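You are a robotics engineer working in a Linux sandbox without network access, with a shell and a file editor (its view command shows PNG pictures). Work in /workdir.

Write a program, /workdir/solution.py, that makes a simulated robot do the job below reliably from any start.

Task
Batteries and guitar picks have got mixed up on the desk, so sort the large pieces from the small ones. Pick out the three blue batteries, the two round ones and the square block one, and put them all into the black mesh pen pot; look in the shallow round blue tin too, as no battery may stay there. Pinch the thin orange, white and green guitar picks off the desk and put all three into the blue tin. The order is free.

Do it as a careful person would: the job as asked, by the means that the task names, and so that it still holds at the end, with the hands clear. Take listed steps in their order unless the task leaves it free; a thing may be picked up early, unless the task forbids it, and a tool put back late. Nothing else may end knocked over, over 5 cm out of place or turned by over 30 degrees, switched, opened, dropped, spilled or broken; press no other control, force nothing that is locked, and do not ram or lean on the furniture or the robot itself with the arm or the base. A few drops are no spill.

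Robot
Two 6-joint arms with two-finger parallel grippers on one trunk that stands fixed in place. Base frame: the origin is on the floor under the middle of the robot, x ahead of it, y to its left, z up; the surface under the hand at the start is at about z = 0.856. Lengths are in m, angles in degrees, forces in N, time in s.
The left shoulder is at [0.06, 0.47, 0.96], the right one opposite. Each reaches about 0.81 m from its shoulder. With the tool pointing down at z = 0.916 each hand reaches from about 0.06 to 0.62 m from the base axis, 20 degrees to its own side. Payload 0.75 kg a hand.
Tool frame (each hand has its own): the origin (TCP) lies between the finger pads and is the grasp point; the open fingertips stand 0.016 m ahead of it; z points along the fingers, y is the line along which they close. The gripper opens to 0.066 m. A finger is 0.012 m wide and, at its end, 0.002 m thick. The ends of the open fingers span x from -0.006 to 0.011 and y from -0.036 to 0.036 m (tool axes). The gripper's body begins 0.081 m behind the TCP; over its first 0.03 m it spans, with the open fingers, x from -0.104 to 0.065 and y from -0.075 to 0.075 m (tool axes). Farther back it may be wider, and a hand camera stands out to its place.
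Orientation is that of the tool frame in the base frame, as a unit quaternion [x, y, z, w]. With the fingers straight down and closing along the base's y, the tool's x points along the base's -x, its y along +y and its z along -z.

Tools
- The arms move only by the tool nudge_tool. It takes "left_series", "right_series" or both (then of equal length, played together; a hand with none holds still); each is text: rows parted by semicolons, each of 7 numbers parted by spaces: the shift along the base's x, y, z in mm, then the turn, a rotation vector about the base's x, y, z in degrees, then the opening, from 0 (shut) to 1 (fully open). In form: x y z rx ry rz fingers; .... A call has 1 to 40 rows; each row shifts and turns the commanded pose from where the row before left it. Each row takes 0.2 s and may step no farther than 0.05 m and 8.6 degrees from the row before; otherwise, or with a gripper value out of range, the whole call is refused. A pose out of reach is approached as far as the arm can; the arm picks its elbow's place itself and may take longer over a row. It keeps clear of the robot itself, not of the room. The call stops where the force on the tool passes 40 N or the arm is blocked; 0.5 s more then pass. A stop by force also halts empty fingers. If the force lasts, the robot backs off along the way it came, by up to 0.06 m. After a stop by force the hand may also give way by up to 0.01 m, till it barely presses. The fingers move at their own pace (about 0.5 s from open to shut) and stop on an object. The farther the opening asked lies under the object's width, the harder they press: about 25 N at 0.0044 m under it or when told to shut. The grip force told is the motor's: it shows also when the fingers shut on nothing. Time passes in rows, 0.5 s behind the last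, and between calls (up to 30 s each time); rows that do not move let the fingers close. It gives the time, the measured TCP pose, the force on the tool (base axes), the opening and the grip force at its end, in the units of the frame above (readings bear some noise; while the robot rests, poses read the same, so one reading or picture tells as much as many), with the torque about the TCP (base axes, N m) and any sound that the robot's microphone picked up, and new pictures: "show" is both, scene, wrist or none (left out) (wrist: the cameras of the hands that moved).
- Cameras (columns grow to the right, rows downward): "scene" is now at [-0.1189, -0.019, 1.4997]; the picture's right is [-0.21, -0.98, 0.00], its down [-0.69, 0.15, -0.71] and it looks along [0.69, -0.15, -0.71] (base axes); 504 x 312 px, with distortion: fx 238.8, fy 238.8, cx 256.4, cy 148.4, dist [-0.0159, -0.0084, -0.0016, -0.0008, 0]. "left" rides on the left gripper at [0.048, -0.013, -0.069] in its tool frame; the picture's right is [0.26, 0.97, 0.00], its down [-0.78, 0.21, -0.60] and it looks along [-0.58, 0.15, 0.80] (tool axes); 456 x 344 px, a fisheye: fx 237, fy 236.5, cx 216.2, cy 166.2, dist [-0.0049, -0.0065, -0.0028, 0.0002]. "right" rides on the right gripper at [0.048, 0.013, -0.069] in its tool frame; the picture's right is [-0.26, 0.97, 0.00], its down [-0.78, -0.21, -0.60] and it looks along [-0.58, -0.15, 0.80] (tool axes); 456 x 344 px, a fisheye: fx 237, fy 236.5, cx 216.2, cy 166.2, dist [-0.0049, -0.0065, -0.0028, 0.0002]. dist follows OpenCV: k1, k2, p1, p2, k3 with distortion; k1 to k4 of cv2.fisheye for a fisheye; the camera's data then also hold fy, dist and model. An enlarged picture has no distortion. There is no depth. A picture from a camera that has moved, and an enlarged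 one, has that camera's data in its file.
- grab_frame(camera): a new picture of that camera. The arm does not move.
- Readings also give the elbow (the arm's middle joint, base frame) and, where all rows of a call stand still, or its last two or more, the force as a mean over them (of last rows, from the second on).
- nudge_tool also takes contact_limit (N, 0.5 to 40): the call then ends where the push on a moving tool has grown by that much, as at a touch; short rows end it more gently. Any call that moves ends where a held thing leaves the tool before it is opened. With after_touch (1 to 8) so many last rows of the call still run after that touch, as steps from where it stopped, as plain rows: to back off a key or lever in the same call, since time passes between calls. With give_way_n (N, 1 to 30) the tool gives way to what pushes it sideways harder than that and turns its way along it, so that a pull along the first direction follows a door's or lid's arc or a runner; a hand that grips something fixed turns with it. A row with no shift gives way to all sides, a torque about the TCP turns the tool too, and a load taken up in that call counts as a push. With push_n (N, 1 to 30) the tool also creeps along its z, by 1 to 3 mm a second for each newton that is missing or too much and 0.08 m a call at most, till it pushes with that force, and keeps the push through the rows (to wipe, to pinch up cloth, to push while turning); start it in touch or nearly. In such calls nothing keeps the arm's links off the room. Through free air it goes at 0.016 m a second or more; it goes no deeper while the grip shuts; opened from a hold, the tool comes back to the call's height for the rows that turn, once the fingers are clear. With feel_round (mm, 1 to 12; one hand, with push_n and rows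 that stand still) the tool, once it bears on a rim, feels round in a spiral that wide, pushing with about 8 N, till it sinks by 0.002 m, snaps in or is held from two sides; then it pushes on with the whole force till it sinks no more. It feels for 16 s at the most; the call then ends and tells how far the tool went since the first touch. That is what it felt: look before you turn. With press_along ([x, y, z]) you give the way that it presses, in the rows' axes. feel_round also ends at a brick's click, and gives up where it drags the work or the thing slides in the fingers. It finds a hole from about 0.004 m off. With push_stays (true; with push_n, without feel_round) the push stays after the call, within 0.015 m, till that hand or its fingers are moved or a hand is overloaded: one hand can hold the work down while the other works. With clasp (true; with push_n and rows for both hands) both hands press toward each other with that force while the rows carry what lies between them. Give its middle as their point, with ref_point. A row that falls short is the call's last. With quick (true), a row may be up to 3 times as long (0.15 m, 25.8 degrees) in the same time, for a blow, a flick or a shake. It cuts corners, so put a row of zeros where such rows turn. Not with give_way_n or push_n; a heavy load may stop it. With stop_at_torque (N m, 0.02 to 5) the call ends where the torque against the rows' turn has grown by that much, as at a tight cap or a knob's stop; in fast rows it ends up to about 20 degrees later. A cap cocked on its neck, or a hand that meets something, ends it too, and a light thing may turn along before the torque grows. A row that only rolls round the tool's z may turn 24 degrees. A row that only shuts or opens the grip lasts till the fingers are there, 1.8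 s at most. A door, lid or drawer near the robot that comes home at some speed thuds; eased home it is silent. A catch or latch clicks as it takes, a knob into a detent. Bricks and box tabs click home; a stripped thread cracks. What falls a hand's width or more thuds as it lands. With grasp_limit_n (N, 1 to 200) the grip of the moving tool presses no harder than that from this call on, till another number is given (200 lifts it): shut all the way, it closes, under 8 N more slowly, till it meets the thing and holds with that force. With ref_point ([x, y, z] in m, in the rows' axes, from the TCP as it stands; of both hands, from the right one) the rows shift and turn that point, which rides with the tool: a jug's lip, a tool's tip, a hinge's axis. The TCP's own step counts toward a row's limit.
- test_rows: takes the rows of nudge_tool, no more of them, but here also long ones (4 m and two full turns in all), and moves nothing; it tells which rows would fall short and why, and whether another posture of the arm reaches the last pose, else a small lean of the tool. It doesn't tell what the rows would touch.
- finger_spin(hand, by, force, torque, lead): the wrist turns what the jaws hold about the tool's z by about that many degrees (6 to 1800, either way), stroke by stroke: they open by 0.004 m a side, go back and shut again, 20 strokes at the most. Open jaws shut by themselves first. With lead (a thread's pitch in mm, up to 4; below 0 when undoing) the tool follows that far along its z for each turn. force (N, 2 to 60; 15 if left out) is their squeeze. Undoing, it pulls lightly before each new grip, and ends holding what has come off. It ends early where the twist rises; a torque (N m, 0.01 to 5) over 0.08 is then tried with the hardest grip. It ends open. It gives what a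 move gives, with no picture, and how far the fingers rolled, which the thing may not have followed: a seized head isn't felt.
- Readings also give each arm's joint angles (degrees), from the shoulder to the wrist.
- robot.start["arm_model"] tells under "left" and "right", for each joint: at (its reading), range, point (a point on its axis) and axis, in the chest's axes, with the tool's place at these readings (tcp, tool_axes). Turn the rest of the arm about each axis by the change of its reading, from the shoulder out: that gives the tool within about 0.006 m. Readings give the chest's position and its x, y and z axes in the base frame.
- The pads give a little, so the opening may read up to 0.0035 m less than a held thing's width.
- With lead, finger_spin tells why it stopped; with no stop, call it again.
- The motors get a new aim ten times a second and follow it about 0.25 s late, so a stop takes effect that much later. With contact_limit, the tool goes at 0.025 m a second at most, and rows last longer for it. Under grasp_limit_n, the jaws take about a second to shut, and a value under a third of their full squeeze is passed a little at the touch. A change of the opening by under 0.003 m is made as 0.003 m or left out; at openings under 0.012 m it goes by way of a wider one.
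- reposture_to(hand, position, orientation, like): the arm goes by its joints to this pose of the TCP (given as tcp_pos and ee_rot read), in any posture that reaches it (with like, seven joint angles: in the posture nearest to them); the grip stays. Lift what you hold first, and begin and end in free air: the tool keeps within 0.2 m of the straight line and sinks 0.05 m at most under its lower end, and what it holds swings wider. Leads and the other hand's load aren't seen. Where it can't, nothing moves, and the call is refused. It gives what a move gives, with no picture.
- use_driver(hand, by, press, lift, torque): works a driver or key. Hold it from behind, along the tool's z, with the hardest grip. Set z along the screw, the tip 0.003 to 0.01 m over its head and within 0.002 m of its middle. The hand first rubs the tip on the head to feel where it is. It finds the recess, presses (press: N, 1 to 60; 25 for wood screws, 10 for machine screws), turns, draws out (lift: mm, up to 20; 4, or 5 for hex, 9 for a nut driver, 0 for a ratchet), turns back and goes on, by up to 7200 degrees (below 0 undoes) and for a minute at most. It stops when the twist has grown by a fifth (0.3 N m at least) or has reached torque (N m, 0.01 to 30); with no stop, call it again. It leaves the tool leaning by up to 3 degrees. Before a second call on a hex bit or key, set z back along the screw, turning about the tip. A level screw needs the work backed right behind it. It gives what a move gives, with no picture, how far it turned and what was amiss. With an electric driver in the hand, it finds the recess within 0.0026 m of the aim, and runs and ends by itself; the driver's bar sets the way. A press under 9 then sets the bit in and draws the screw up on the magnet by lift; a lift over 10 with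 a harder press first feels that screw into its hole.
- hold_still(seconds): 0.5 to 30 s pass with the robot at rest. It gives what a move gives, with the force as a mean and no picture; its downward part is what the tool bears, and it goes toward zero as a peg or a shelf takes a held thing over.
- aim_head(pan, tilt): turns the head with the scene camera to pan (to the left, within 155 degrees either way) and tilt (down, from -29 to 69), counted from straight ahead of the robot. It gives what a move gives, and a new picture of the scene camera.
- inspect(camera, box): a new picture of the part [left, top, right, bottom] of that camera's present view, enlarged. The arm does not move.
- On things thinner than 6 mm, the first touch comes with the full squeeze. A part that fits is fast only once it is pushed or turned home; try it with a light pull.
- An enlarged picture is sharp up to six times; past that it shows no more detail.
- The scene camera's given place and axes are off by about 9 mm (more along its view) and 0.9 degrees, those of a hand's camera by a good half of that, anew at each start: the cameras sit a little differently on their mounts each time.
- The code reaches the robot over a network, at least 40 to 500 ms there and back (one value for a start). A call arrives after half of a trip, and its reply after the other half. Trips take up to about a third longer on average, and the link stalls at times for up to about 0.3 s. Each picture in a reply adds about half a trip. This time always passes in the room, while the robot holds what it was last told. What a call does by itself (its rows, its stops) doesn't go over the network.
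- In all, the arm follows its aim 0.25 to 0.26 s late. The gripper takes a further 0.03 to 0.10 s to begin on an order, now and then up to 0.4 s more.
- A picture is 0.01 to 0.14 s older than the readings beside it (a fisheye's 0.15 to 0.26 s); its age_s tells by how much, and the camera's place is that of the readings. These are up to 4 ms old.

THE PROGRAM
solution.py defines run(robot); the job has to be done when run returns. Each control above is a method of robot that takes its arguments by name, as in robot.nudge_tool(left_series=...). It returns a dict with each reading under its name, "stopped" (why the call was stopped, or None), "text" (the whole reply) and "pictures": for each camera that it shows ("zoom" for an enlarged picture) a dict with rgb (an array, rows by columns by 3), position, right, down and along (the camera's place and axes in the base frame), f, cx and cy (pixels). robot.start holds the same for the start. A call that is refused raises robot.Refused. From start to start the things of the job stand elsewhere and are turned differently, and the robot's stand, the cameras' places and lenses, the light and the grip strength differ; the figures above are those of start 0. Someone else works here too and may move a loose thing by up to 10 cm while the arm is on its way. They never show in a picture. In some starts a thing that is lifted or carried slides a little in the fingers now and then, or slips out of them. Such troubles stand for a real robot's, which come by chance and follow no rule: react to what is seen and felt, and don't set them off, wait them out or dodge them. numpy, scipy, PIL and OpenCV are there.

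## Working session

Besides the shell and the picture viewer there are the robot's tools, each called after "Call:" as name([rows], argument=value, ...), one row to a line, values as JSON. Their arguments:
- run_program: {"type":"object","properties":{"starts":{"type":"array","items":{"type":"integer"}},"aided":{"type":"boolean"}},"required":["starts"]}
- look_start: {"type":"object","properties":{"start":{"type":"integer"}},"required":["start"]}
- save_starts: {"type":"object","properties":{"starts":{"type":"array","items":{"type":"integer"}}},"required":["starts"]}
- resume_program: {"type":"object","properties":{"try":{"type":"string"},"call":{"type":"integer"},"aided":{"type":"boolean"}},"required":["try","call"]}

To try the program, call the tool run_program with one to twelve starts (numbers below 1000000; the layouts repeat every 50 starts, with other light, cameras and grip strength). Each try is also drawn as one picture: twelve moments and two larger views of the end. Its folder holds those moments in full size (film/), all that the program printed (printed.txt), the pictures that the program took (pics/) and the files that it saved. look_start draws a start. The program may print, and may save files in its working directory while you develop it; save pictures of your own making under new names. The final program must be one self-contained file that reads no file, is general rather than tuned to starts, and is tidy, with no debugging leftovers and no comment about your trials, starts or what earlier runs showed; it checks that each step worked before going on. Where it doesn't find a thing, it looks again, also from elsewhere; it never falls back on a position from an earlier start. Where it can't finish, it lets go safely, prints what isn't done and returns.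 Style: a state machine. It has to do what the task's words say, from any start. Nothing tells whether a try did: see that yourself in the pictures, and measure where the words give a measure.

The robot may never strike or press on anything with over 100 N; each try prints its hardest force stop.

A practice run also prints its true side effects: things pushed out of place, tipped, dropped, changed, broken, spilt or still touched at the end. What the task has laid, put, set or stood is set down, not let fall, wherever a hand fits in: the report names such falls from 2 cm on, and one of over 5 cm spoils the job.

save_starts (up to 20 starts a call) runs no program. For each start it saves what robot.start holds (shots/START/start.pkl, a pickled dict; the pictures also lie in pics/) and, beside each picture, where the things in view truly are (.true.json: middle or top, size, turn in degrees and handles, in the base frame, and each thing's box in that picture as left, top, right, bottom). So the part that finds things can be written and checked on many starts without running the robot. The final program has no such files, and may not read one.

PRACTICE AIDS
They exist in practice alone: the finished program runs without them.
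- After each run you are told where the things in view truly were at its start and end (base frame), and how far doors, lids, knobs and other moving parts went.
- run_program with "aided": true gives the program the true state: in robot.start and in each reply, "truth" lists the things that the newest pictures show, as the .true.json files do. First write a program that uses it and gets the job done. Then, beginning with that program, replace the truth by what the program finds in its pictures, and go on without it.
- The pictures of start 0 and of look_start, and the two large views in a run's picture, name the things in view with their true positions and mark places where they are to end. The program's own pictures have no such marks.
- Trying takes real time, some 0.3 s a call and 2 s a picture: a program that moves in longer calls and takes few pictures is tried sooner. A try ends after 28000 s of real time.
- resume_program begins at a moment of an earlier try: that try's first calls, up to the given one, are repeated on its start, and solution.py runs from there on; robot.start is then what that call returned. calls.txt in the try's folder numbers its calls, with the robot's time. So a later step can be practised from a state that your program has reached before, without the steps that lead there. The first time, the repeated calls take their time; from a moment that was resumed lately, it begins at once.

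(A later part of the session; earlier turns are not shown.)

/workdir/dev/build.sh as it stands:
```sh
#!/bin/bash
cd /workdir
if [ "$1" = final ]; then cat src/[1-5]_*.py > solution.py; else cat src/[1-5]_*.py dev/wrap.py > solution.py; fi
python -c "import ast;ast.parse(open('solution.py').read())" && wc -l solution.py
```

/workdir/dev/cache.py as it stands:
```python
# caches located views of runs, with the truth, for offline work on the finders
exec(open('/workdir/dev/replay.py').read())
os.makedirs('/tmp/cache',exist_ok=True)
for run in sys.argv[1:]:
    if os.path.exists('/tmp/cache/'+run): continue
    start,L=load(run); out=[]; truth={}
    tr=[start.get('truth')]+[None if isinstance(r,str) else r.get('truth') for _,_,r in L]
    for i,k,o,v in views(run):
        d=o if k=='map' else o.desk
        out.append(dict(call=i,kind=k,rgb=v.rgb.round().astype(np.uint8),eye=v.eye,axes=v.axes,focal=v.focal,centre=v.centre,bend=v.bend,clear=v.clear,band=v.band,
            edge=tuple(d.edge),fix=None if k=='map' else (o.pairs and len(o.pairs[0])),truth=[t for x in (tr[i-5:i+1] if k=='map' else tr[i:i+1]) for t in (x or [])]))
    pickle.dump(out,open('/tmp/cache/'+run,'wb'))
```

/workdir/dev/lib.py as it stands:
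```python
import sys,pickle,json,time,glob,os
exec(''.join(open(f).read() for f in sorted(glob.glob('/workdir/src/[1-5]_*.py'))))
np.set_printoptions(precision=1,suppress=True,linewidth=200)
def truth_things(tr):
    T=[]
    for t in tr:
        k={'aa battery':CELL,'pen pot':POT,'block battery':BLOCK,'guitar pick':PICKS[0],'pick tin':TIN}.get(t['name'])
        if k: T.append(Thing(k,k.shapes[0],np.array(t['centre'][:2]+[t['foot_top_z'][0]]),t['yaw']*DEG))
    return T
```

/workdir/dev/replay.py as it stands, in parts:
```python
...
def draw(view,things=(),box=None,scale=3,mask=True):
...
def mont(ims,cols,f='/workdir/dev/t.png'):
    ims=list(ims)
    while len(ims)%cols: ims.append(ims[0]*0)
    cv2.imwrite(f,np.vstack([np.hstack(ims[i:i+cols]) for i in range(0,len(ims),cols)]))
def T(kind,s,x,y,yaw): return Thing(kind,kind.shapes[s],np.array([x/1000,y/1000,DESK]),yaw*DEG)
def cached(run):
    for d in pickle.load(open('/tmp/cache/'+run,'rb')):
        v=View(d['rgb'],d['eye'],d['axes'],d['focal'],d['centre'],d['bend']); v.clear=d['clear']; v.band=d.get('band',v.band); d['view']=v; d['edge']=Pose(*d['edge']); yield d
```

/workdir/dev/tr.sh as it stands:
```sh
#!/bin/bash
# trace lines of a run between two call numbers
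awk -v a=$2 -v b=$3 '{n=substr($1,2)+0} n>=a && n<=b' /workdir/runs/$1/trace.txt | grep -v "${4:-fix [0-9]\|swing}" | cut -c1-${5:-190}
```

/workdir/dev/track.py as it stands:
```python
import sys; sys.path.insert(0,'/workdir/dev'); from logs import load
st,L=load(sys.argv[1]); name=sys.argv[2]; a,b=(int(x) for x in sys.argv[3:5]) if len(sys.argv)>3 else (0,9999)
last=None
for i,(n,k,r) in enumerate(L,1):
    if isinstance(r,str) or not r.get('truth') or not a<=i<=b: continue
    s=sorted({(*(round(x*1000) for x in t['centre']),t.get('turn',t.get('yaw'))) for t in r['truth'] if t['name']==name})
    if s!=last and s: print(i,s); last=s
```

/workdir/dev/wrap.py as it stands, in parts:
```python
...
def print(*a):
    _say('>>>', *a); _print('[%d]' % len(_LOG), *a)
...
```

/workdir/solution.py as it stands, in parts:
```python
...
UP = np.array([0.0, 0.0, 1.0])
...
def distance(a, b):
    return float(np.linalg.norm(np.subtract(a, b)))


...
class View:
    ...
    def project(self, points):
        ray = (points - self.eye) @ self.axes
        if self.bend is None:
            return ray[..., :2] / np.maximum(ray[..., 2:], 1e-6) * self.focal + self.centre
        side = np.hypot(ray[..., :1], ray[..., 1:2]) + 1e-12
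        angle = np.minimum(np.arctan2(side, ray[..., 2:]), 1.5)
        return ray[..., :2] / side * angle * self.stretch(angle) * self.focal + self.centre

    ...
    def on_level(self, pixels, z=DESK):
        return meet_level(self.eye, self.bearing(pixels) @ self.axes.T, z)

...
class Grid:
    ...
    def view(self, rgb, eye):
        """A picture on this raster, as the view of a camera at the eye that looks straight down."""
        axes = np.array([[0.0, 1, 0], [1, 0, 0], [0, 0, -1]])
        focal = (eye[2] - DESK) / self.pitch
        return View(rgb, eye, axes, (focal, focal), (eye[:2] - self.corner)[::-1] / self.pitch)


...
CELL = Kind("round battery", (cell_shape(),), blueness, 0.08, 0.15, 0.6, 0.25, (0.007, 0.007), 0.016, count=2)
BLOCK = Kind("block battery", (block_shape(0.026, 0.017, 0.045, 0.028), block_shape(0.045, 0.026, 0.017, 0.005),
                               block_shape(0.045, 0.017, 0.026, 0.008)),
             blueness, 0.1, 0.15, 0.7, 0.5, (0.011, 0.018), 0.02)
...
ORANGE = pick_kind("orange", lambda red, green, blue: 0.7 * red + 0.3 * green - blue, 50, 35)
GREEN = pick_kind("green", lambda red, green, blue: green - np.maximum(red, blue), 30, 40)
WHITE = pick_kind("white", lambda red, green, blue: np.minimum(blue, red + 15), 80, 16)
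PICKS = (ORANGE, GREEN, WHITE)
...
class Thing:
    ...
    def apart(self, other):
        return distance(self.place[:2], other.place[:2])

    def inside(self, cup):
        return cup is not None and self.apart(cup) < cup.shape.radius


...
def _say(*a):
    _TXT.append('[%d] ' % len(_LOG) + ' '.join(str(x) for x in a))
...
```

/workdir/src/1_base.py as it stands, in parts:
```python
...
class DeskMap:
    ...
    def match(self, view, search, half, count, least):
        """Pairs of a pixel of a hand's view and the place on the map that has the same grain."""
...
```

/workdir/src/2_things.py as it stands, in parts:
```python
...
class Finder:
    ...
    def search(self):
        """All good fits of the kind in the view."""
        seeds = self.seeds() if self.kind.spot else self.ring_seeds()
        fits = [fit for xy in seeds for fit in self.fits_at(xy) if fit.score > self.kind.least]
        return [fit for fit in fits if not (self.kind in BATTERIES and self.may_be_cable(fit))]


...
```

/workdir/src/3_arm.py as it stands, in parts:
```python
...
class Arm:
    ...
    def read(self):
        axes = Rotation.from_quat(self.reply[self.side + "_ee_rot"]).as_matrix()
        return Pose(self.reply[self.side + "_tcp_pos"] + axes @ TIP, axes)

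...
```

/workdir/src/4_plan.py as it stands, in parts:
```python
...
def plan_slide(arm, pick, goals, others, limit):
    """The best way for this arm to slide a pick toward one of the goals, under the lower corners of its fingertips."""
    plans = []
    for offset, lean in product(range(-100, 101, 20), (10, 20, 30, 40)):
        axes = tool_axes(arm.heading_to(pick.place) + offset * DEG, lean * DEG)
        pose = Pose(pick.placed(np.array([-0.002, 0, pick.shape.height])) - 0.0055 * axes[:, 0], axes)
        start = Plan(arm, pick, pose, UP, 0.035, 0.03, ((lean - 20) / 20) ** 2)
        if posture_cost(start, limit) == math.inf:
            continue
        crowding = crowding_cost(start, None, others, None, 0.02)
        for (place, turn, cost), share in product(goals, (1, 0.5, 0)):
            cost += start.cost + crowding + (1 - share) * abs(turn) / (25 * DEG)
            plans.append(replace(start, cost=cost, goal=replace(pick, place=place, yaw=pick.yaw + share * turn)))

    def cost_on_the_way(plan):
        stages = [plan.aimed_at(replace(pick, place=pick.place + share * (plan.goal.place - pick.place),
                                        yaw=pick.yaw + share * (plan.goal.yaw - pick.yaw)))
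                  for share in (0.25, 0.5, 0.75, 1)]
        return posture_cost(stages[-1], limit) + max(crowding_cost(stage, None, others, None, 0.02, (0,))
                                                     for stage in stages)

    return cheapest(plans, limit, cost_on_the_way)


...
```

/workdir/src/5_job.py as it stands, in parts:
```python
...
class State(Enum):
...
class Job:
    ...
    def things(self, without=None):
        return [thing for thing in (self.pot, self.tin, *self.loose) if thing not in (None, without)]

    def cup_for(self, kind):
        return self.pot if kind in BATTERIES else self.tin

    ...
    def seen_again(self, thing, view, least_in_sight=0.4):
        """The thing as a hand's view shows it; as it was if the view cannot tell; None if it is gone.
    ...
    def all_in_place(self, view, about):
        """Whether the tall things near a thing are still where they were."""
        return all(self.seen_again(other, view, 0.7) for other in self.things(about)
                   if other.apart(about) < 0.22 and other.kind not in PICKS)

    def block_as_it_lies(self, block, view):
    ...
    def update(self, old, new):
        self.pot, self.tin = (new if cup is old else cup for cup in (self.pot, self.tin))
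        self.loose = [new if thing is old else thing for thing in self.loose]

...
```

View /workdir/dev/t.png

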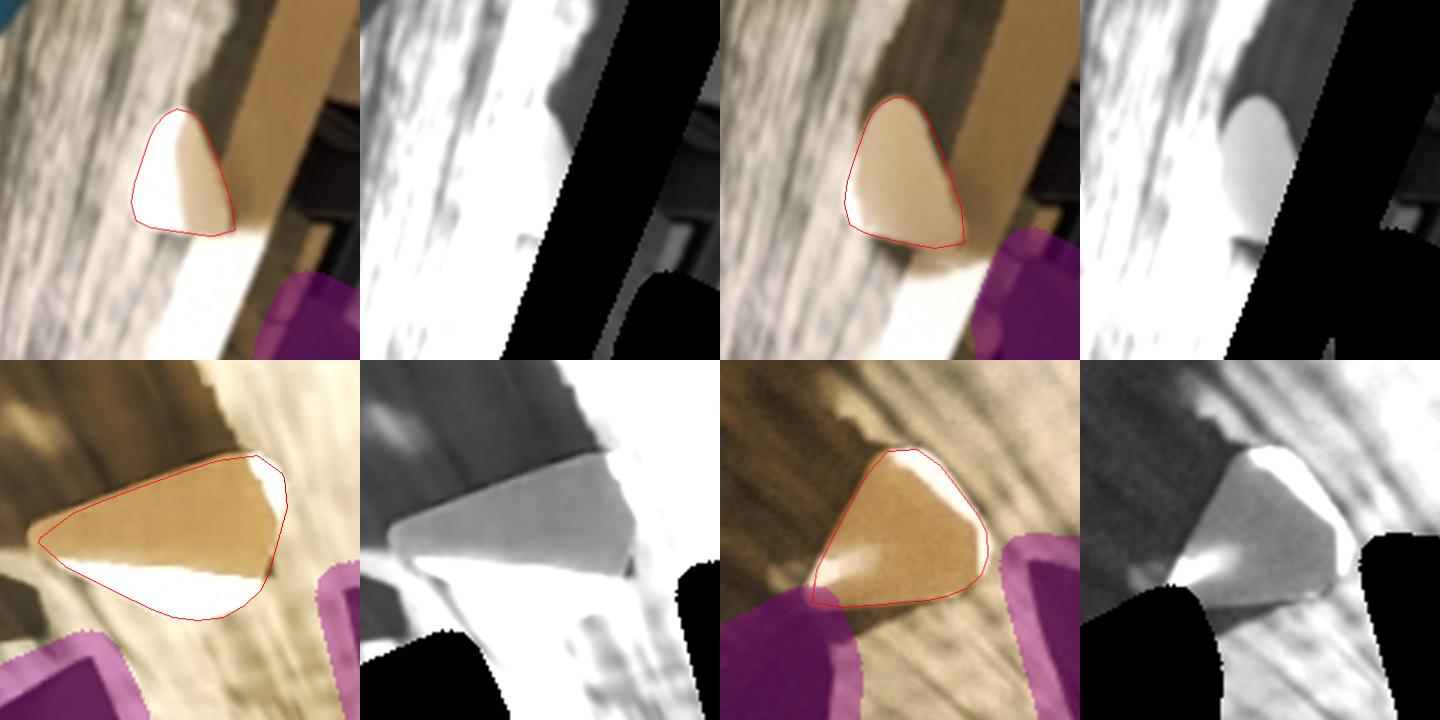

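```bash
cd /workdir && python - <<'EOF'
import sys; sys.path.insert(0,'dev'); from sub import sub
sub('src/5_job.py','''        """Whether the tall things near a thing are still where they were."""
        return all(self.seen_again(other, view, 0.7) for other in self.things(about)
                   if other.apart(about) < 0.22 and other.kind not in PICKS)
''','''        """Whether the tall things near a thing are still where they were, as far as they show against the desk."""
        def shows(thing):
            return distance(view.on_level(view.project(thing.place + UP * thing.shape.height)), thing.place) < 0.2

        return all(self.seen_again(other, view, 0.7) for other in self.things(about)
                   if other.apart(about) < 0.22 and other.kind not in PICKS and shows(other))
''')
sub('src/4_plan.py','product(range(-100, 101, 20), (10, 20, 30, 40))','product(range(-100, 101, 20), range(10, 61, 10))')
EOF
cat > dev/hack1.py <<'EOF'


# ===== belief corruption for testing recovery paths =====
_mode = {}
_carry, _best_release, _flt = Job.carry, Job.best_release, find_loose_things
def _which(s): return int(round(s.robot.start['left_tcp_pos'][0] * 1e4 + s.robot.start['right_tcp_pos'][0] * 1e4))
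def _c(s):
    kind = s.plan.about.kind
    n = _mode[kind] = _mode.get(kind, 0) + 1
    if n == 1 and kind in (BLOCK, ORANGE):
        cup = s.cup_for(kind); s.update(cup, replace(cup, place=cup.place + (-0.01, 0.07 * s.plan.arm.sign, 0))); _say('HACK cup shifted')
    if kind is CELL and n in (1, 3) or kind is WHITE and n == 1 or kind is BLOCK and n == 2:
        _say('HACK set down'); return State.SET_DOWN
    if kind is BLOCK and n == 1:
        r = _carry(s); return State.SET_DOWN
    return _carry(s)
Job.carry = _c
def find_loose_things(view, kinds, pot, tin):
    r = _flt(view, kinds, pot, tin)
    if view.bend is None and not _mode.get('searched'):
        r = [t for t in r if not (t.kind is GREEN or t.kind is CELL and not t.inside(tin))]
    if view.bend is not None and any(t.kind is GREEN for t in r): _mode['searched'] = True
    return r
EOF
dev/build.sh && cat dev/hack1.py >> solution.py
```

```text
1760 solution.py
```

Call:
run_program(starts=[51,54,71], aided=true)

```text
start 51: the program ran to its end; ended at 923 s after 366 calls; force stops 0; side effects: battery on the floor; battery was dropped, not set down; picture: runs/029_start51/film.png
truly, at the start (base frame, m): aa battery middle [0.43, -0.05, 0.867], turned -90.0 degrees; pen pot middle [0.545, -0.05, 0.905], turned -90.0 degrees; aa battery middle [0.429, -0.379, 0.863], turned 18.0 degrees; block battery middle [0.475, 0.125, 0.88], turned -77.0 degrees; guitar pick middle [0.529, 0.03, 0.857], turned -91.0 degrees; pick tin middle [0.43, -0.05, 0.867], turned -90.0 degrees; guitar pick middle [0.401, -0.254, 0.857], turned -105.0 degrees; guitar pick middle [0.515, -0.124, 0.857], turned 59.0 degrees; Space key middle [0.587, 0.51, 0.873], slid to -0.0 (shut 0.0, open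 0.003); right Alt key middle [0.589, 0.44, 0.873], slid to -0.0 (shut 0.0, open 0.003); Sys key middle [0.589, 0.416, 0.873], slid to -0.0 (shut 0.0, open 0.003); Menu key middle [0.59, 0.393, 0.873], slid to -0.0 (shut 0.0, open 0.003); M key middle [0.607, 0.475, 0.873], slid to -0.0 (shut 0.0, open 0.003); N key middle [0.606, 0.494, 0.873], slid to -0.0 (shut 0.0, open 0.003); comma key middle [0.607, 0.457, 0.873], slid to -0.0 (shut 0.0, open 0.003); B key middle [0.606, 0.513, 0.873], slid to -0.0 (shut 0.0, open 0.003)
truly, at the end (base frame, m): aa battery middle [0.268, -0.028, 0.007], turned 164.0 degrees; pen pot middle [0.547, -0.05, 0.905], turned -89.0 degrees; aa battery middle [0.528, -0.048, 0.867], turned 84.0 degrees; block battery middle [0.55, -0.049, 0.869], turned -6.0 degrees; guitar pick middle [0.417, -0.06, 0.862], turned -168.0 degrees; pick tin middle [0.43, -0.05, 0.867], turned -90.0 degrees; guitar pick middle [0.433, -0.053, 0.861], turned -167.0 degrees; guitar pick middle [0.441, -0.048, 0.862], turned -26.0 degrees; Space key middle [0.587, 0.51, 0.873], slid to -0.0 (shut 0.0, open 0.003); Menu key middle [0.59, 0.393, 0.873], slid to -0.0 (shut 0.0, open 0.003); Alt key middle [0.585, 0.581, 0.873], slid to -0.0 (shut 0.0, open 0.003); right Ctrl key middle [0.591, 0.369, 0.873], slid to -0.0 (shut 0.0, open 0.003); Fn key middle [0.584, 0.604, 0.873], slid to -0.0 (shut 0.0, open 0.003); right Shift key middle [0.609, 0.384, 0.873], slid to -0.0 (shut 0.0, open 0.003); Shift key middle [0.603, 0.619, 0.873], slid to -0.0 (shut 0.0, open 0.003); Enter key middle [0.628, 0.379, 0.873], slid to -0.0 (shut 0.0, open 0.003)
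truly, parts that move: Space key slides from 0 (shut) to 3 (open) mm: -0 at the start, -0 to -0 on the way, -0 at the end; right Alt key slides from 0 (shut) to 3 (open) mm: -0 at the start, -0 to -0 on the way, -0 at the end; Sys key slides from 0 (shut) to 3 (open) mm: -0 at the start, -0 to -0 on the way, -0 at the end; Menu key slides from 0 (shut) to 3 (open) mm: -0 at the start, -0 to -0 on the way, -0 at the end; M key slides from 0 (shut) to 3 (open) mm: -0 at the start, -0 to -0 on the way, -0 at the end; N key slides from 0 (shut) to 3 (open) mm: -0 at the start, -0 to -0 on the way, -0 at the end; comma key slides from 0 (shut) to 3 (open) mm: -0 at the start, -0 to -0 on the way, -0 at the end; B key slides from 0 (shut) to 3 (open) mm: -0 at the start, -0 to -0 on the way, -0 at the end
[59] The round battery was not caught.
[75] The round battery was not caught.
[91] The round battery was not caught.
[366] Not done: 1 round battery not seen to go into the pen pot.
pr SU ch SEARCH ch SEARCH ch SEARCH ch SEARCH ch SEARCH ch SEARCH ch SEARCH ch ap gr SETDOWN SU ch ap gr SU ch ap gr SU ch ap gr SU ch SEARCH ch SEARCH ch SEARCH ch SEARCH ch SEARCH ch SEARCH ch SEARCH ch SEARCH + ch ap gr ca SETDOWN SU ch ap gr SETDOWN SU + as s ch pi SETDOWN SU as s ch pi SU ch pi SU P as s s P as s s P ch SU ch fi t=922 cpu=82

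start 54: the program ran to its end; ended at 899 s after 331 calls; force stops 0; side effects: none; picture: runs/029_start54/film.png
truly, at the start (base frame, m): aa battery middle [0.43, -0.05, 0.867], turned -90.0 degrees; pen pot middle [0.495, 0.071, 0.905], turned -79.0 degrees; aa battery middle [0.443, -0.276, 0.863], turned -47.0 degrees; block battery middle [0.591, 0.119, 0.88], turned 74.0 degrees; guitar pick middle [0.457, 0.179, 0.857], turned 112.0 degrees; pick tin middle [0.43, -0.05, 0.867], turned -90.0 degrees; guitar pick middle [0.347, -0.232, 0.857], turned -12.0 degrees; guitar pick middle [0.532, -0.125, 0.857], turned 160.0 degrees; patch cable plug middle [0.613, -0.12, 0.862], turned 180.0 degrees; number pad comma key middle [0.594, 0.224, 0.873], slid to -0.0 (shut 0.0, open 0.003); left click button middle [0.621, 0.047, 0.876], slid to -0.0 (shut 0.0, open 0.001); number pad dot key middle [0.594, 0.243, 0.873], slid to -0.0 (shut 0.0, open 0.003); patch cable plug middle [0.613, -0.075, 0.862], turned 180.0 degrees; right click button middle [0.626, 0.011, 0.876], slid to -0.0 (shut 0.0, open 0.001); number pad 0 key middle [0.593, 0.271, 0.873], slid to -0.0 (shut 0.0, open 0.003)
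truly, at the end (base frame, m): aa battery middle [0.515, 0.05, 0.885], turned 160.0 degrees; pen pot middle [0.495, 0.072, 0.905], turned -79.0 degrees; aa battery middle [0.502, 0.083, 0.867], turned 146.0 degrees; block battery middle [0.484, 0.061, 0.869], turned 55.0 degrees; guitar pick middle [0.428, -0.059, 0.861], turned -134.0 degrees; pick tin middle [0.43, -0.05, 0.867], turned -90.0 degrees; guitar pick middle [0.431, -0.045, 0.861], turned -25.0 degrees; guitar pick middle [0.442, -0.047, 0.862], turned -26.0 degrees; right Alt key middle [0.589, 0.439, 0.873], slid to -0.0 (shut 0.0, open 0.003); Space key middle [0.587, 0.51, 0.873], slid to -0.0 (shut 0.0, open 0.003); Sys key middle [0.589, 0.416, 0.873], slid to -0.0 (shut 0.0, open 0.003); Menu key middle [0.59, 0.392, 0.873], slid to -0.0 (shut 0.0, open 0.003); right Ctrl key middle [0.591, 0.369, 0.873], slid to -0.0 (shut 0.0, open 0.003); Alt key middle [0.585, 0.58, 0.873], slid to -0.0 (shut 0.0, open 0.003); Left key middle [0.591, 0.342, 0.873], slid to -0.0 (shut 0.0, open 0.003); right Shift key middle [0.609, 0.384, 0.873], slid to -0.0 (shut 0.0, open 0.003)
truly, parts that move: number pad comma key slides from 0 (shut) to 3 (open) mm: -0 at the start, -0 to -0 on the way, -0 at the end; left click button slides from 0 (shut) to 1 (open) mm: -0 at the start, -0 to -0 on the way, -0 at the end; number pad dot key slides from 0 (shut) to 3 (open) mm: -0 at the start, -0 to -0 on the way, -0 at the end; right click button slides from 0 (shut) to 1 (open) mm: -0 at the start, -0 to -0 on the way, -0 at the end; number pad 0 key slides from 0 (shut) to 3 (open) mm: -0 at the start, -0 to -0 on the way, -0 at the end; Space key slides from 0 (shut) to 3 (open) mm: -0 at the start, -0 to -0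 on the way, -0 at the end; right Alt key slides from 0 (shut) to 3 (open) mm: -0 at the start, -0 to -0 on the way, -0 at the end; Sys key slides from 0 (shut) to 3 (open) mm: -0 at the start, -0 to -0 on the way, -0 at the end
[331] The batteries are in the pen pot and the picks are in the tin.
pr SU ch SEARCH ch SEARCH ch SEARCH ch SEARCH ch SEARCH ch SEARCH ch SEARCH ch ap gr SETDOWN SU ch SEARCH ch SEARCH ch SEARCH ch SEARCH + ch ap gr SETDOWN SU + ch ap gr ca SETDOWN SU ch ap gr SETDOWN SU + as s s ch pi SETDOWN SU as s P as s s P as s s P ch SU ch fi t=898 cpu=72

start 71: the program ran to its end; ended at 970 s after 326 calls; force stops 0; side effects: block battery was dropped, not set down; picture: runs/029_start71/film.png
truly, at the start (base frame, m): aa battery middle [0.43, 0.0, 0.867], turned -90.0 degrees; pen pot middle [0.545, 0.0, 0.905], turned -90.0 degrees; aa battery middle [0.435, -0.143, 0.863], turned -107.0 degrees; block battery middle [0.423, 0.199, 0.88], turned -117.0 degrees; guitar pick middle [0.506, 0.189, 0.857], turned 48.0 degrees; pick tin middle [0.43, 0.0, 0.867], turned -90.0 degrees; guitar pick middle [0.321, -0.062, 0.857], turned -31.0 degrees; guitar pick middle [0.618, -0.173, 0.857], turned 81.0 degrees; desk up button middle [0.296, -0.118, 0.819], slid to -0.0 (shut 0.0, open 0.002); patch cable plug middle [0.613, -0.07, 0.862], turned 180.0 degrees; patch cable plug middle [0.613, -0.025, 0.862], turned -180.0 degrees; left click button middle [0.621, 0.097, 0.876], slid to -0.0 (shut 0.0, open 0.001); right click button middle [0.626, 0.061, 0.876], slid to -0.0 (shut 0.0, open 0.001)
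truly, at the end (base frame, m): aa battery middle [0.555, -0.009, 0.867], turned -6.0 degrees; pen pot middle [0.548, 0.001, 0.905], turned -89.0 degrees; aa battery middle [0.555, 0.019, 0.867], turned -20.0 degrees; block battery middle [0.183, 0.029, 0.059], turned 0.0 degrees; guitar pick middle [0.427, -0.007, 0.862], turned -158.0 degrees; pick tin middle [0.43, 0.0, 0.867], turned -90.0 degrees; guitar pick middle [0.432, 0.003, 0.861], turned -156.0 degrees; guitar pick middle [0.411, 0.009, 0.861], turned 129.0 degrees; right Alt key middle [0.589, 0.49, 0.873], slid to -0.0 (shut 0.0, open 0.003); Sys key middle [0.589, 0.466, 0.873], slid to -0.0 (shut 0.0, open 0.003); Menu key middle [0.59, 0.443, 0.873], slid to -0.0 (shut 0.0, open 0.003); right Ctrl key middle [0.591, 0.419, 0.873], slid to -0.0 (shut 0.0, open 0.003); Space key middle [0.587, 0.56, 0.873], slid to -0.0 (shut 0.0, open 0.003); Left key middle [0.591, 0.392, 0.873], slid to -0.0 (shut 0.0, open 0.003); dot key middle [0.608, 0.488, 0.873], slid to -0.0 (shut 0.0, open 0.003); slash key middle [0.608, 0.469, 0.873], slid to -0.0 (shut 0.0, open 0.003)
truly, parts that move: desk up button slides from 0 (shut) to 2 (open) mm: -0 at the start, -0 to -0 on the way, -0 at the end; left click button slides from 0 (shut) to 1 (open) mm: -0 at the start, -0 to -0 on the way, -0 at the end; right click button slides from 0 (shut) to 1 (open) mm: -0 at the start, -0 to -0 on the way, -0 at the end; Space key slides from 0 (shut) to 3 (open) mm: -0 at the start, -0 to -0 on the way, -0 at the end; right Shift key slides from 0 (shut) to 3 (open) mm: -0 at the start, -0 to -0 on the way, -0 at the end; Enter key slides from 0 (shut) to 3 (open) mm: -0 at the start, -0 to -0 on the way, -0 at the end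; number pad 0 key slides from 0 (shut) to 3 (open) mm: -0 at the start, -0 to -0 on the way, -0 at the end; Back key slides from 0 (shut) to 3 (open) mm: -0 at the start, -0 to -0 on the way, -0 at the end
[308] Trouble: the right hand has lost its load.
[326] Not done: 1 block battery not seen to go into the pen pot.
pr SU ch SEARCH ch ap gr SETDOWN SU ch SEARCH ch SEARCH ch SEARCH ch SEARCH ch SEARCH ch SEARCH ch SEARCH ch SEARCH + ch ap gr ca SETDOWN SU ch SEARCH ch SEARCH ch SEARCH ch SEARCH ch SEARCH ch ap gr SETDOWN SU ch SEARCH ch SEARCH ch SEARCH ch SEARCH ch SEARCH ch SEARCH ch SEARCH ch SEARCH + as SU as s ch pi SETDOWN SU as s s P as s s P as s s s ch pi ca! RECOVER SU ch SEARCH ch SEARCH ch SEARCH ch SEARCH ch SEARCH ch SEARCH ch SEARCH ch SEARCH ch fi t=970 cpu=79
```

```bash
cd /workdir && python dev/track.py 029_start51 'aa battery' 30 100; dev/tr.sh 029_start51 36 60 | grep -v "edge\|travel tip \[ *35[0-9]\.[0-9] *-*4" | cut -c1-165; echo; python dev/track.py 029_start71 'block battery'; grep -n "SET_DOWN" runs/029_start71/trace.txt
```

```text
30 [(429, -379, 863, 18.0), (430, -50, 867, -90.0)]
37 [(429, -379, 863, 18.0), (429, -50, 867, -90.0)]
38 [(425, -49, 903, -90.0), (429, -379, 863, 18.0)]
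39 [(336, 30, 936, -49.0), (429, -379, 863, 18.0)]
40 [(335, 32, 910, -50.0), (429, -379, 863, 18.0)]
41 [(338, 34, 883, -50.0), (429, -379, 863, 18.0)]
42 [(339, 36, 870, -49.0), (429, -379, 863, 18.0)]
43 [(341, 40, 863, -49.0), (429, -379, 863, 18.0)]
58 [(320, 21, 863, -49.0), (429, -379, 863, 18.0)]
74 [(318, 19, 863, -48.0), (429, -379, 863, 18.0)]
90 [(268, -28, 7, 164.0), (429, -379, 863, 18.0)]
[36]   r glide tip [424.2 -56.4   5.9] err [-0.1 -0.4 -1.6] rot [-0.1 -0.1 -0. ] F [4.4 5.7 5.2] w 27.9
[37]   fingers 0.0 -> 13.1
[38]   r glide tip [420.2 -55.2  40.7] err [ 1.5  0.9 -6.8] rot [-0.3  0.5 -0.2] F [-0.2 -1.4 -8.9] w 13.1
[38] HACK set down
[38] == SET_DOWN t=79
[39]   r travel tip [336.6  23.4  72.9] err [ 2.9 -0.9  7.4] rot [0.7 0.7 0.4] F [-12.3 -25.4  -6.5] w 13.0
[40]   r glide tip [335.4  25.1  46.5] err [-0.4 -1.2  1. ] rot [ 0.2 -0.1 -0.1] F [2.7 3.9 5.5] w 13.0
[41]   r glide tip [338.7  27.3  19.9] err [ 0.4 -1.2 -1.6] rot [-0.3  0.3 -0.1] F [-3.6 -4.4  2.1] w 13.0
[42]   r glide tip [339.7  29.6   6.9] err [-0.3 -0.4  1.4] rot [ 0.2 -0.1 -0. ] F [1.7 3.5 5.7] w 13.0
[43]   fingers 25.1 -> 25.0
[44]   r glide tip [336.6  28.1  42.6] err [ 0.8  1.8 -2.9] rot [-0.4  0.2  0.1] F [-1.3 -3.  -7.6] w 25.0
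[44] == SURVEY t=92
[51]     ['pen p1(536.3,-49.7,0;0.84)', 'tin0(424.3,-50.6,0;0.85)', 'block0(466.6,121.1,103;0.96)', 'white0(399.8,-252.0,168;1.00)', 'green0(506.0,-121.0,331;0.96)',
[51] == CHOOSE t=99
[51]     round0(340.5,32.4,130;0.89) left c5.5 lean5 roll0 st517 z3 op28 goal None over -18.6
[51] == APPROACH t=99
[52]   l travel tip [345.2  48.  131.2] err [ 9.9  9.5 -4.3] rot [ 0.2 -1.7  0.2] F [-11.2  18.7  -6.6] w 27.9
[52]     seen round0(340.5,32.4,130;0.89) -> round0(340.7,32.6,130;0.98)
[52]     seen tin0(424.3,-50.6,0;0.85) -> unseen
[52]     seen block0(466.6,121.1,103;0.96) -> block0(466.6,120.6,102;0.86)
[52]     round0(340.7,32.6,130;0.98) left c0.0 lean5 roll0 st523 z3 op28 goal None over -18.9
[52] == GRASP t=109
[53]   l travel tip [339.9  34.5  64.2] err [-0.8  2.   0.7] rot [-0.4 -0.1  0. ] F [ 3.3 -4.4  6.6] w 27.9
[54]   l glide tip [341.9  30.3  39.2] err [ 1.2 -2.2 -4.3] rot [ 3.   1.2 -0.8] F [ 3.8 -3.4  6.6] w 27.9
[54]     seen round0(340.7,32.6,130;0.98) -> round0(341.2,33.1,130;0.94)
[55]   l glide tip [340.9  34.1  15.2] err [-0.3  1.  -8.3] rot [ 1.4 -0.5  0.3] F [ 11.8 -19.3  -0.3] w 27.9
[55]     seen round0(341.2,33.1,130;0.94) -> round0(342.2,34.0,131;0.75)
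[56]   l glide tip [339.9  32.6  12.3] err [-2.3 -1.3  0.8] rot [ 0.4  0.6 -0.7] F [ 12.1 -19.4  -1.3] w 27.9
[56]     seen round0(342.2,34.0,131;0.75) -> round0(342.0,34.0,131;0.76)
[57]   l glide tip [341.9  34.8   3.6] err [-0.1  0.8  0.1] rot [-0.1  0.   0.1] F [ 5.3 -9.   4. ] w 27.9
[58]   fingers 0.0 -> 0.0
[59]   fingers 28.0 -> 27.9
[59] >>> The round battery was not caught.
[60]   l glide tip [343.   32.4  39.9] err [ 1.  -1.7 -3.6] rot [ 0.4  0.1 -0.1] F [-0.8  2.3 -8.8] w 27.9
[60] == SURVEY t=123

1 [(423, 199, 880, -117.0)]
78 [(424, 200, 880, -117.0)]
79 [(423, 198, 918, -116.0)]
80 [(528, 74, 1017, -41.0)]
81 [(367, 277, 1021, -124.0)]
84 [(367, 278, 1021, -124.0)]
87 [(367, 278, 1020, -124.0)]
88 [(531, 15, 1007, -44.0)]
89 [(346, 38, 941, -176.0)]
90 [(343, 35, 911, -176.0)]
91 [(343, 35, 899, -176.0)]
92 [(347, 31, 894, -176.0)]
93 [(346, 30, 894, -176.0)]
94 [(345, 31, 894, -176.0)]
95 [(337, 30, 893, -178.0)]
96 [(205, 28, 71, -180.0)]
97 [(183, 29, 59, 0.0)]
143 [(183, 29, 59, -1.0)]
144 [(183, 29, 59, 0.0)]
149 [(183, 29, 59, -2.0)]
150 [(183, 29, 59, 0.0)]
152 [(183, 29, 59, -1.0)]
153 [(183, 29, 59, 0.0)]
174 [(183, 29, 59, -1.0)]
175 [(183, 29, 59, 0.0)]
181 [(183, 29, 59, -3.0)]
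182 [(183, 29, 59, 0.0)]
185 [(183, 29, 59, -2.0)]
186 [(183, 29, 59, -1.0)]
187 [(183, 29, 59, 0.0)]
196 [(183, 29, 59, -1.0)]
197 [(183, 29, 59, 0.0)]
220 [(183, 29, 59, -1.0)]
221 [(183, 29, 59, 0.0)]
229 [(183, 29, 59, -2.0)]
230 [(183, 29, 59, 0.0)]
241 [(183, 29, 59, -1.0)]
242 [(183, 29, 59, 0.0)]
246 [(183, 29, 59, -1.0)]
247 [(183, 29, 59, 0.0)]
252 [(183, 29, 59, -1.0)]
253 [(183, 29, 59, 0.0)]
282 [(183, 29, 59, -1.0)]
283 [(183, 29, 59, 0.0)]
287 [(183, 29, 59, -2.0)]
288 [(183, 29, 59, 0.0)]
290 [(183, 29, 59, -1.0)]
291 [(183, 29, 59, 0.0)]
297 [(183, 29, 59, -1.0)]
298 [(183, 29, 59, 0.0)]
300 [(183, 29, 59, 1.0)]
301 [(183, 29, 59, 0.0)]
52:[32] == SET_DOWN t=63
185:[88] == SET_DOWN t=223
256:[118] == SET_DOWN t=309
432:[189] == SET_DOWN t=520
```

```bash
cd /workdir && grep "calibrate\|tilt" runs/029_start51/trace.txt runs/027_start17/trace.txt runs/028_start50/trace.txt | cut -c1-120; dev/tr.sh 029_start51 66 92 "swing" | grep -v "edge\|travel tip \[ *35[0-9]\.[0-9] *-*4" | cut -c1-150; python dev/cache.py 029_start51 >/dev/null 2>&1; cat > dev/v6.py <<'EOF'
exec(open('/workdir/dev/replay.py').read())
ims=[]
for d in cached('029_start51'):
    if d['call'] in (54,55,56,70,71,72):
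        v=d['view']; t=T(CELL,0,342,34,131) if d['call']<60 else T(CELL,0,321,15,131)
        ims.append(draw(v,[t],((228,172),150),1.5,False))
mont(ims,3)
EOF
python dev/v6.py
```

```text
runs/029_start51/trace.txt:[10]   calibrate True [ 42.4 -10.8 -84.6]
runs/029_start51/trace.txt:[14]   calibrate True [ 40.9  10.7 -80.9]
runs/029_start51/trace.txt:[15]   tilt [0.72, 0.49, 0.0]
runs/027_start17/trace.txt:[11]   calibrate True [ 48.  -16.5 -92.4]
runs/027_start17/trace.txt:[15]   calibrate True [ 45.4   9.8 -83.8]
runs/027_start17/trace.txt:[16]   tilt [-0.86, 0.44, 0.0]
runs/028_start50/trace.txt:[11]   calibrate True [ 44.1 -11.5 -77.1]
runs/028_start50/trace.txt:[15]   calibrate True [ 40.9  12.6 -77.5]
runs/028_start50/trace.txt:[16]   tilt [0.01, -0.63, 0.0]
[67]     ['pen p1(535.8,-50.0,0;0.84)', 'tin0(424.3,-50.6,0;0.85)', 'block0(466.9,120.8,102;0.96)', 'white0(399.8,-252.0,168;1.00)', 'green0(506.0,-12
[67] == CHOOSE t=129
[67]     round0(320.2,14.3,132;0.93) left c6.7 lean5 roll0 st512 z3 op28 goal None over 2.2
[67] == APPROACH t=129
[68]     fix 207 shift [ 1.3  3.7 -5.9] turn [ 2.8 -1.6 -1.5]
[68]   l travel tip [314.3  24.4 132.8] err [-0.5  4.  -2.6] rot [-3.4 -1.3  1. ] F [-10.2  17.7  -6. ] w 27.9
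[68]     seen round0(320.2,14.3,132;0.93) -> round0(320.3,14.4,132;0.99)
[68]     seen tin0(424.3,-50.6,0;0.85) -> unseen
[68]     seen block0(466.9,120.8,102;0.96) -> block0(463.1,118.9,102;0.68)
[68]     round0(320.3,14.4,132;0.99) left c1.5 lean5 roll0 st528 z3 op28 goal None over 2.1
[68] == GRASP t=138
[69]   l travel tip [319.1  15.6  62.9] err [-1.2  1.2 -0.6] rot [ 0.1  0.  -0.4] F [0.3 0.2 5.5] w 27.9
[70]     fix 128 shift [ 0.4  2.9 -3.5] turn [ 2.7 -1.6 -2.1]
[70]   l glide tip [318.6  13.7  47.8] err [-1.7 -0.7  4.3] rot [-0.1  0.1 -0.7] F [ 2.4 -5.2  6.3] w 27.9
[70]     seen round0(320.3,14.4,132;0.99) -> round0(320.3,14.4,132;0.97)
[71]     fix 61 shift [  3.    1.9 -10. ] turn [ 6.6 -0.6 -2. ]
[71]   l glide tip [321.8  15.3  13.5] err [  1.5   0.9 -10. ] rot [4.1 1.  0.3] F [-3.6  6.1  1.8] w 27.9
[71]     seen round0(320.3,14.4,132;0.97) -> round0(320.8,14.9,131;0.82)
[72]     fix 47 shift [  3.7   1.9 -11.9] turn [ 6.7 -0.8 -1.6]
[72]   l glide tip [321.5  13.8   6.7] err [ 0.7 -1.  -4.8] rot [0.4 0.2 0.4] F [ 12.1 -19.7  -2. ] w 27.9
[72]     seen round0(320.8,14.9,131;0.82) -> round0(321.2,15.3,131;0.76)
[73]   l glide tip [321.1  15.1   3.9] err [-0.2 -0.3  0.4] rot [-0.3  0.1  0.3] F [ 11.9 -20.4  -1.8] w 27.9
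[74]   fingers 0.0 -> 0.0
[75]   fingers 28.0 -> 27.9
[75] >>> The round battery was not caught.
[76]   l glide tip [322.9  15.3  42.1] err [ 1.7  0.  -1.4] rot [ 0.4 -0.2  0. ] F [ -1.3   2.6 -10.4] w 27.9
[76] == SURVEY t=152
[83]     ['pen p1(535.8,-50.0,0;0.84)', 'tin0(424.3,-50.6,0;0.85)', 'block0(466.9,120.8,102;0.96)', 'white0(399.8,-252.0,167;1.00)', 'green0(506.0,-12
[83] == CHOOSE t=158
[83]     round0(318.2,12.6,132;0.93) left c8.2 lean5 roll0 st514 z3 op28 goal None over 4.3
[83] == APPROACH t=158
[84]     fix 204 shift [ 1.6  3.8 -5.7] turn [ 2.8 -1.7 -1.5]
[84]   l travel tip [310.   22.7 134.1] err [-2.8  4.1 -1.4] rot [-3.2 -0.9  0.6] F [-7.8 14.6 -3.9] w 27.9
[84]     seen round0(318.2,12.6,132;0.93) -> round0(318.3,12.7,132;0.99)
[84]     seen tin0(424.3,-50.6,0;0.85) -> unseen
[84]     seen block0(466.9,120.8,102;0.96) -> block0(466.9,120.8,108;0.68)
[84]     round0(318.3,12.7,132;0.99) left c3.0 lean5 roll0 st529 z3 op28 goal None over 4.3
[84] == GRASP t=167
[85]   l travel tip [316.4  14.2  64.3] err [-1.9  1.5  0.8] rot [-0.2 -0.1 -0. ] F [ 2.7 -4.9  8. ] w 27.9
[86]     fix 124 shift [ 0.4  3.  -3.1] turn [ 2.7 -1.6 -2. ]
[86]   l glide tip [316.9  12.7  43.9] err [-1.4  0.1  0.4] rot [ 0.5  0.1 -0.9] F [-4.8  6.9  1.2] w 27.9
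[86]     seen round0(318.3,12.7,132;0.99) -> round0(318.2,12.6,133;0.96)
[87]     fix 64 shift [  2.6   1.9 -10. ] turn [ 6.6 -0.4 -1.9]
[87]   l glide tip [320.3  11.1  17.8] err [ 2.1 -1.5 -5.7] rot [3.8 1.3 0.1] F [ 2.  -6.5  5.7] w 27.9
[87]     seen round0(318.2,12.6,133;0.96) -> round0(318.5,13.1,133;0.82)
[88]     fix 39 shift [  4.2   1.7 -11.1] turn [ 6.8 -0.7 -1.1]
[88]   l glide tip [318.6  13.2   5.2] err [ 0.   0.1 -6.3] rot [ 0.4 -0.   0.7] F [ 11.8 -20.2  -0.9] w 27.9
[88]     seen round0(318.5,13.1,133;0.82) -> round0(319.2,13.7,133;0.73)
[89]   l glide tip [319.2  13.3   5.4] err [-0.  -0.4  1.9] rot [ 0.4 -0.1  0.5] F [  7.3 -14.7  -2. ] w 27.9
[90] SOUND heard: thud
[90]   fingers 0.0 -> 0.0
[91]   fingers 28.0 -> 27.9
[91] >>> The round battery was not caught.
[92]   l glide tip [320.1  12.7  42.7] err [ 0.9 -1.1 -0.8] rot [ 0.2  0.2 -0. ] F [ 1.7 -0.8 -8. ] w 27.9
[92] == SURVEY t=182
```

View /workdir/dev/t.png

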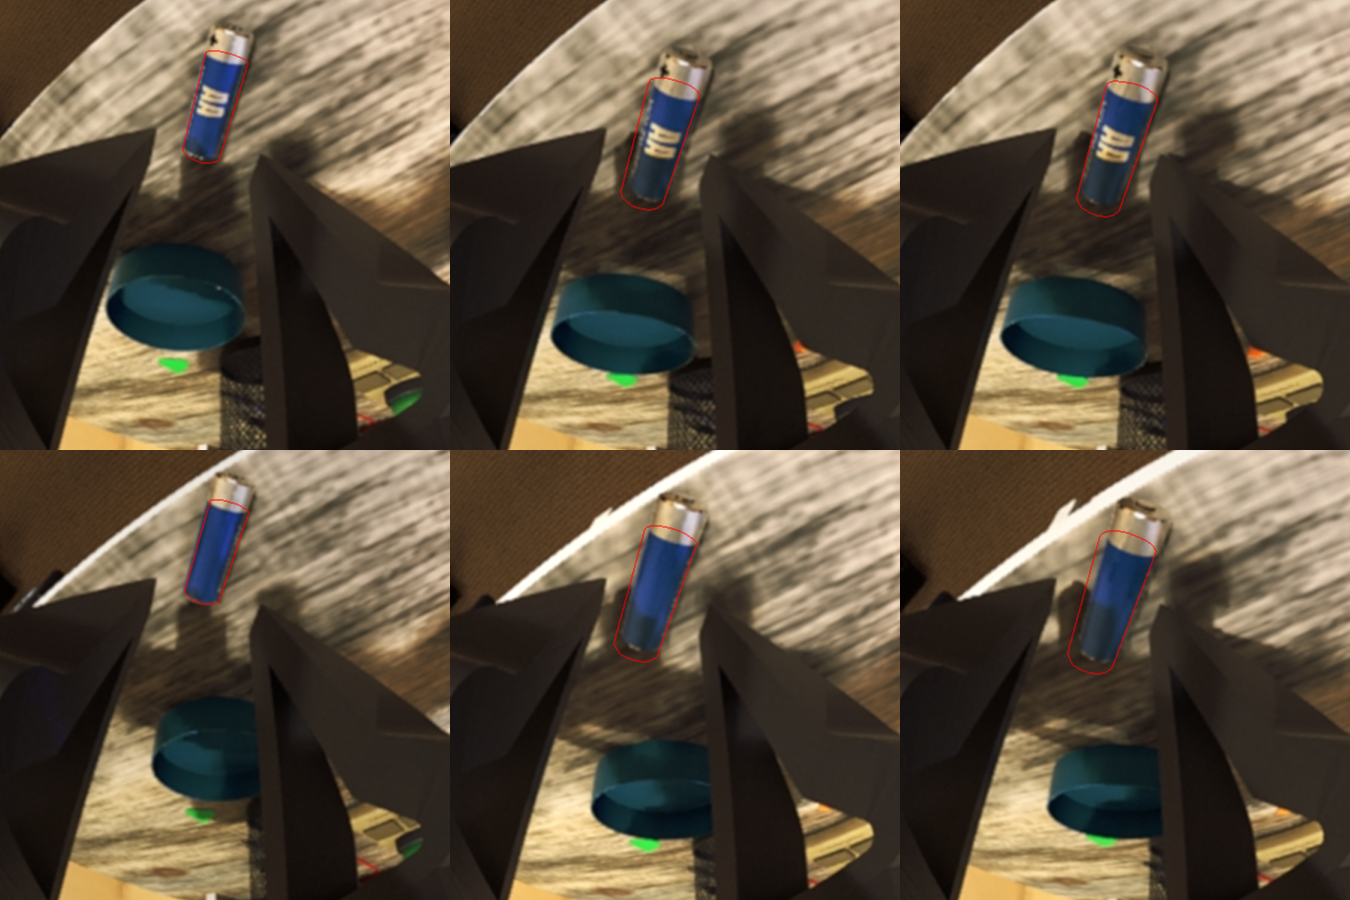

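```bash
cd /workdir && cat > dev/jumps.py <<'EOF'
import re,sys,glob,numpy as np
R=[]
for f in sorted(sum((glob.glob('/workdir/runs/%s_*/trace.txt'%r) for r in sys.argv[1:]),[])):
    last={}; state=None; L=open(f).read().split('\n')
    for i,l in enumerate(L):
        m=re.search(r'== (\w+)',l)
        if m: state=m.group(1)
        m=re.match(r'\[(\d+)\]\s+fix (\w+) shift \[(.*?)\] turn \[(.*?)\]',l)
        if m and m.group(2)!='None':
            t=re.search(r'\]\s+([lr]) (glide|travel) tip \[(.*?)\]',L[i+1]+(L[i+2] if 'swing' in L[i+1] else ''))
            if not t: last={}; continue
            tip=np.array(t.group(3).split(),float); s=np.array(m.group(3).split(),float); r=np.array(m.group(4).split(),float)
            if t.group(1) in last:
                tip0,s0,r0,n0=last[t.group(1)]
                R.append((f.split('/')[3],int(m.group(1)),state,int(m.group(2)),n0,np.linalg.norm(tip-tip0),np.linalg.norm(s-s0),np.linalg.norm(r-r0),(s-s0)[2],tip,t.group(2)))
            last[t.group(1)]=(tip,s,r,int(m.group(2)))
G=[r for r in R if r[5]<45 and r[10]=='glide']
print(len(R),len(G))
for lo,hi in((20,40),(40,60),(60,90),(90,130),(130,180),(180,300)):
    g=[r for r in G if lo<=r[3]<hi]
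    if g: print(lo,hi,len(g),'shift',np.percentile([r[6] for r in g],[50,90,99,100]).round(1),'turn',np.percentile([r[7] for r in g],[50,90,99,100]).round(1))
for r in sorted(G,key=lambda r:-r[7])[:22]: print(r[:5],'d %.0f s %.1f r %.1f dz %.1f'%r[5:9],r[9].round())
G=[r for r in R if 45<=r[5]<130 and r[3]>120 and r[4]>120]
print('longer',len(G),np.percentile([r[6] for r in G],[50,90,99,100]).round(1),np.percentile([r[7] for r in G],[50,90,99,100]).round(1))
G=[r for r in R if 130<=r[5] and r[3]>120 and r[4]>120]
print('far',len(G),np.percentile([r[6] for r in G],[50,90,99,100]).round(1),np.percentile([r[7] for r in G],[50,90,99,100]).round(1))
EOF
python dev/jumps.py 026 027 028 029
```

```text
2242 915
20 40 23 shift [1.5 6.6 9.1 9.2] turn [0.9 3.5 5.7 6.3]
40 60 83 shift [0.9 1.6 3.7 3.9] turn [0.3 0.9 3.5 6.5]
60 90 196 shift [0.6 1.4 3.6 7.3] turn [0.2 0.6 3.4 4.1]
90 130 342 shift [0.7 1.5 2.9 4.3] turn [0.2 0.5 1.1 1.5]
130 180 152 shift [0.8 2.5 4.2 5.3] turn [0.2 0.7 1.  2.3]
180 300 119 shift [0.6 1.5 2.8 3.6] turn [0.2 0.4 0.6 0.7]
('028_start57', 146, 'SLIDE', 41, 111) d 23 s 3.7 r 6.5 dz -3.2 [367.   4.  12.]
('026_start15', 45, 'GRASP', 28, 78) d 24 s 9.2 r 6.3 dz -8.4 [554. 210.   2.]
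('029_start51', 87, 'GRASP', 64, 124) d 26 s 7.3 r 4.1 dz -6.9 [320.  11.  18.]
('029_start51', 71, 'GRASP', 61, 128) d 34 s 7.1 r 4.0 dz -6.5 [322.  15.  14.]
('028_start57', 167, 'PINCH', 26, 94) d 44 s 7.1 r 3.8 dz -5.8 [342.  50.  28.]
('026_start14', 86, 'SLIDE', 22, 101) d 17 s 8.7 r 3.6 dz -4.9 [341. -46.  20.]
('026_start12', 64, 'GRASP', 87, 100) d 18 s 3.4 r 3.4 dz 1.1 [506. 196.  34.]
('027_start22', 124, 'SLIDE', 34, 105) d 21 s 1.3 r 3.0 dz -1.2 [345.  22.  14.]
('029_start71', 28, 'GRASP', 43, 75) d 30 s 1.5 r 2.8 dz -0.6 [420.   0.  21.]
('027_start17', 64, 'GRASP', 134, 117) d 8 s 2.4 r 2.3 dz 0.9 [506. 262.  39.]
('026_start13', 120, 'SLIDE', 61, 89) d 16 s 1.7 r 2.1 dz -1.3 [330. -37.  22.]
('027_start20', 77, 'SLIDE', 28, 50) d 19 s 1.5 r 2.1 dz -0.2 [ 363. -125.   15.]
('027_start22', 168, 'SLIDE', 62, 33) d 20 s 1.3 r 2.1 dz -0.7 [310. -85.  37.]
('027_start22', 165, 'SLIDE', 33, 51) d 11 s 4.9 r 1.8 dz 4.3 [325. -83.  24.]
('028_start65', 162, 'SLIDE', 36, 79) d 18 s 3.1 r 1.6 dz 2.2 [333. -71.  17.]
('028_start65', 149, 'SLIDE', 35, 66) d 25 s 1.6 r 1.6 dz -1.0 [ 368. -105.   15.]
('026_start14', 100, 'SLIDE', 114, 22) d 29 s 3.0 r 1.5 dz -1.6 [315. -55.  35.]
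('028_start24', 140, 'PINCH', 59, 119) d 43 s 1.2 r 1.5 dz -1.0 [325. -31.  33.]
('028_start29', 116, 'PINCH', 38, 90) d 43 s 3.5 r 1.4 dz 3.3 [329. -50.  36.]
('028_start57', 204, 'RELEASE', 67, 56) d 27 s 2.4 r 1.3 dz -1.3 [438.   8.  50.]
('029_start71', 90, 'SET_DOWN', 86, 77) d 32 s 2.5 r 1.3 dz -0.7 [339.  29.  64.]
('026_start14', 97, 'SLIDE', 22, 63) d 22 s 2.4 r 1.3 dz 1.9 [337. -54.  17.]
longer 324 [ 2.1  9.2 27.4 32.4] [0.5 2.4 4.7 4.9]
far 188 [ 5.1 11.6 18.1 27. ] [1.  2.4 4.1 4.9]
```

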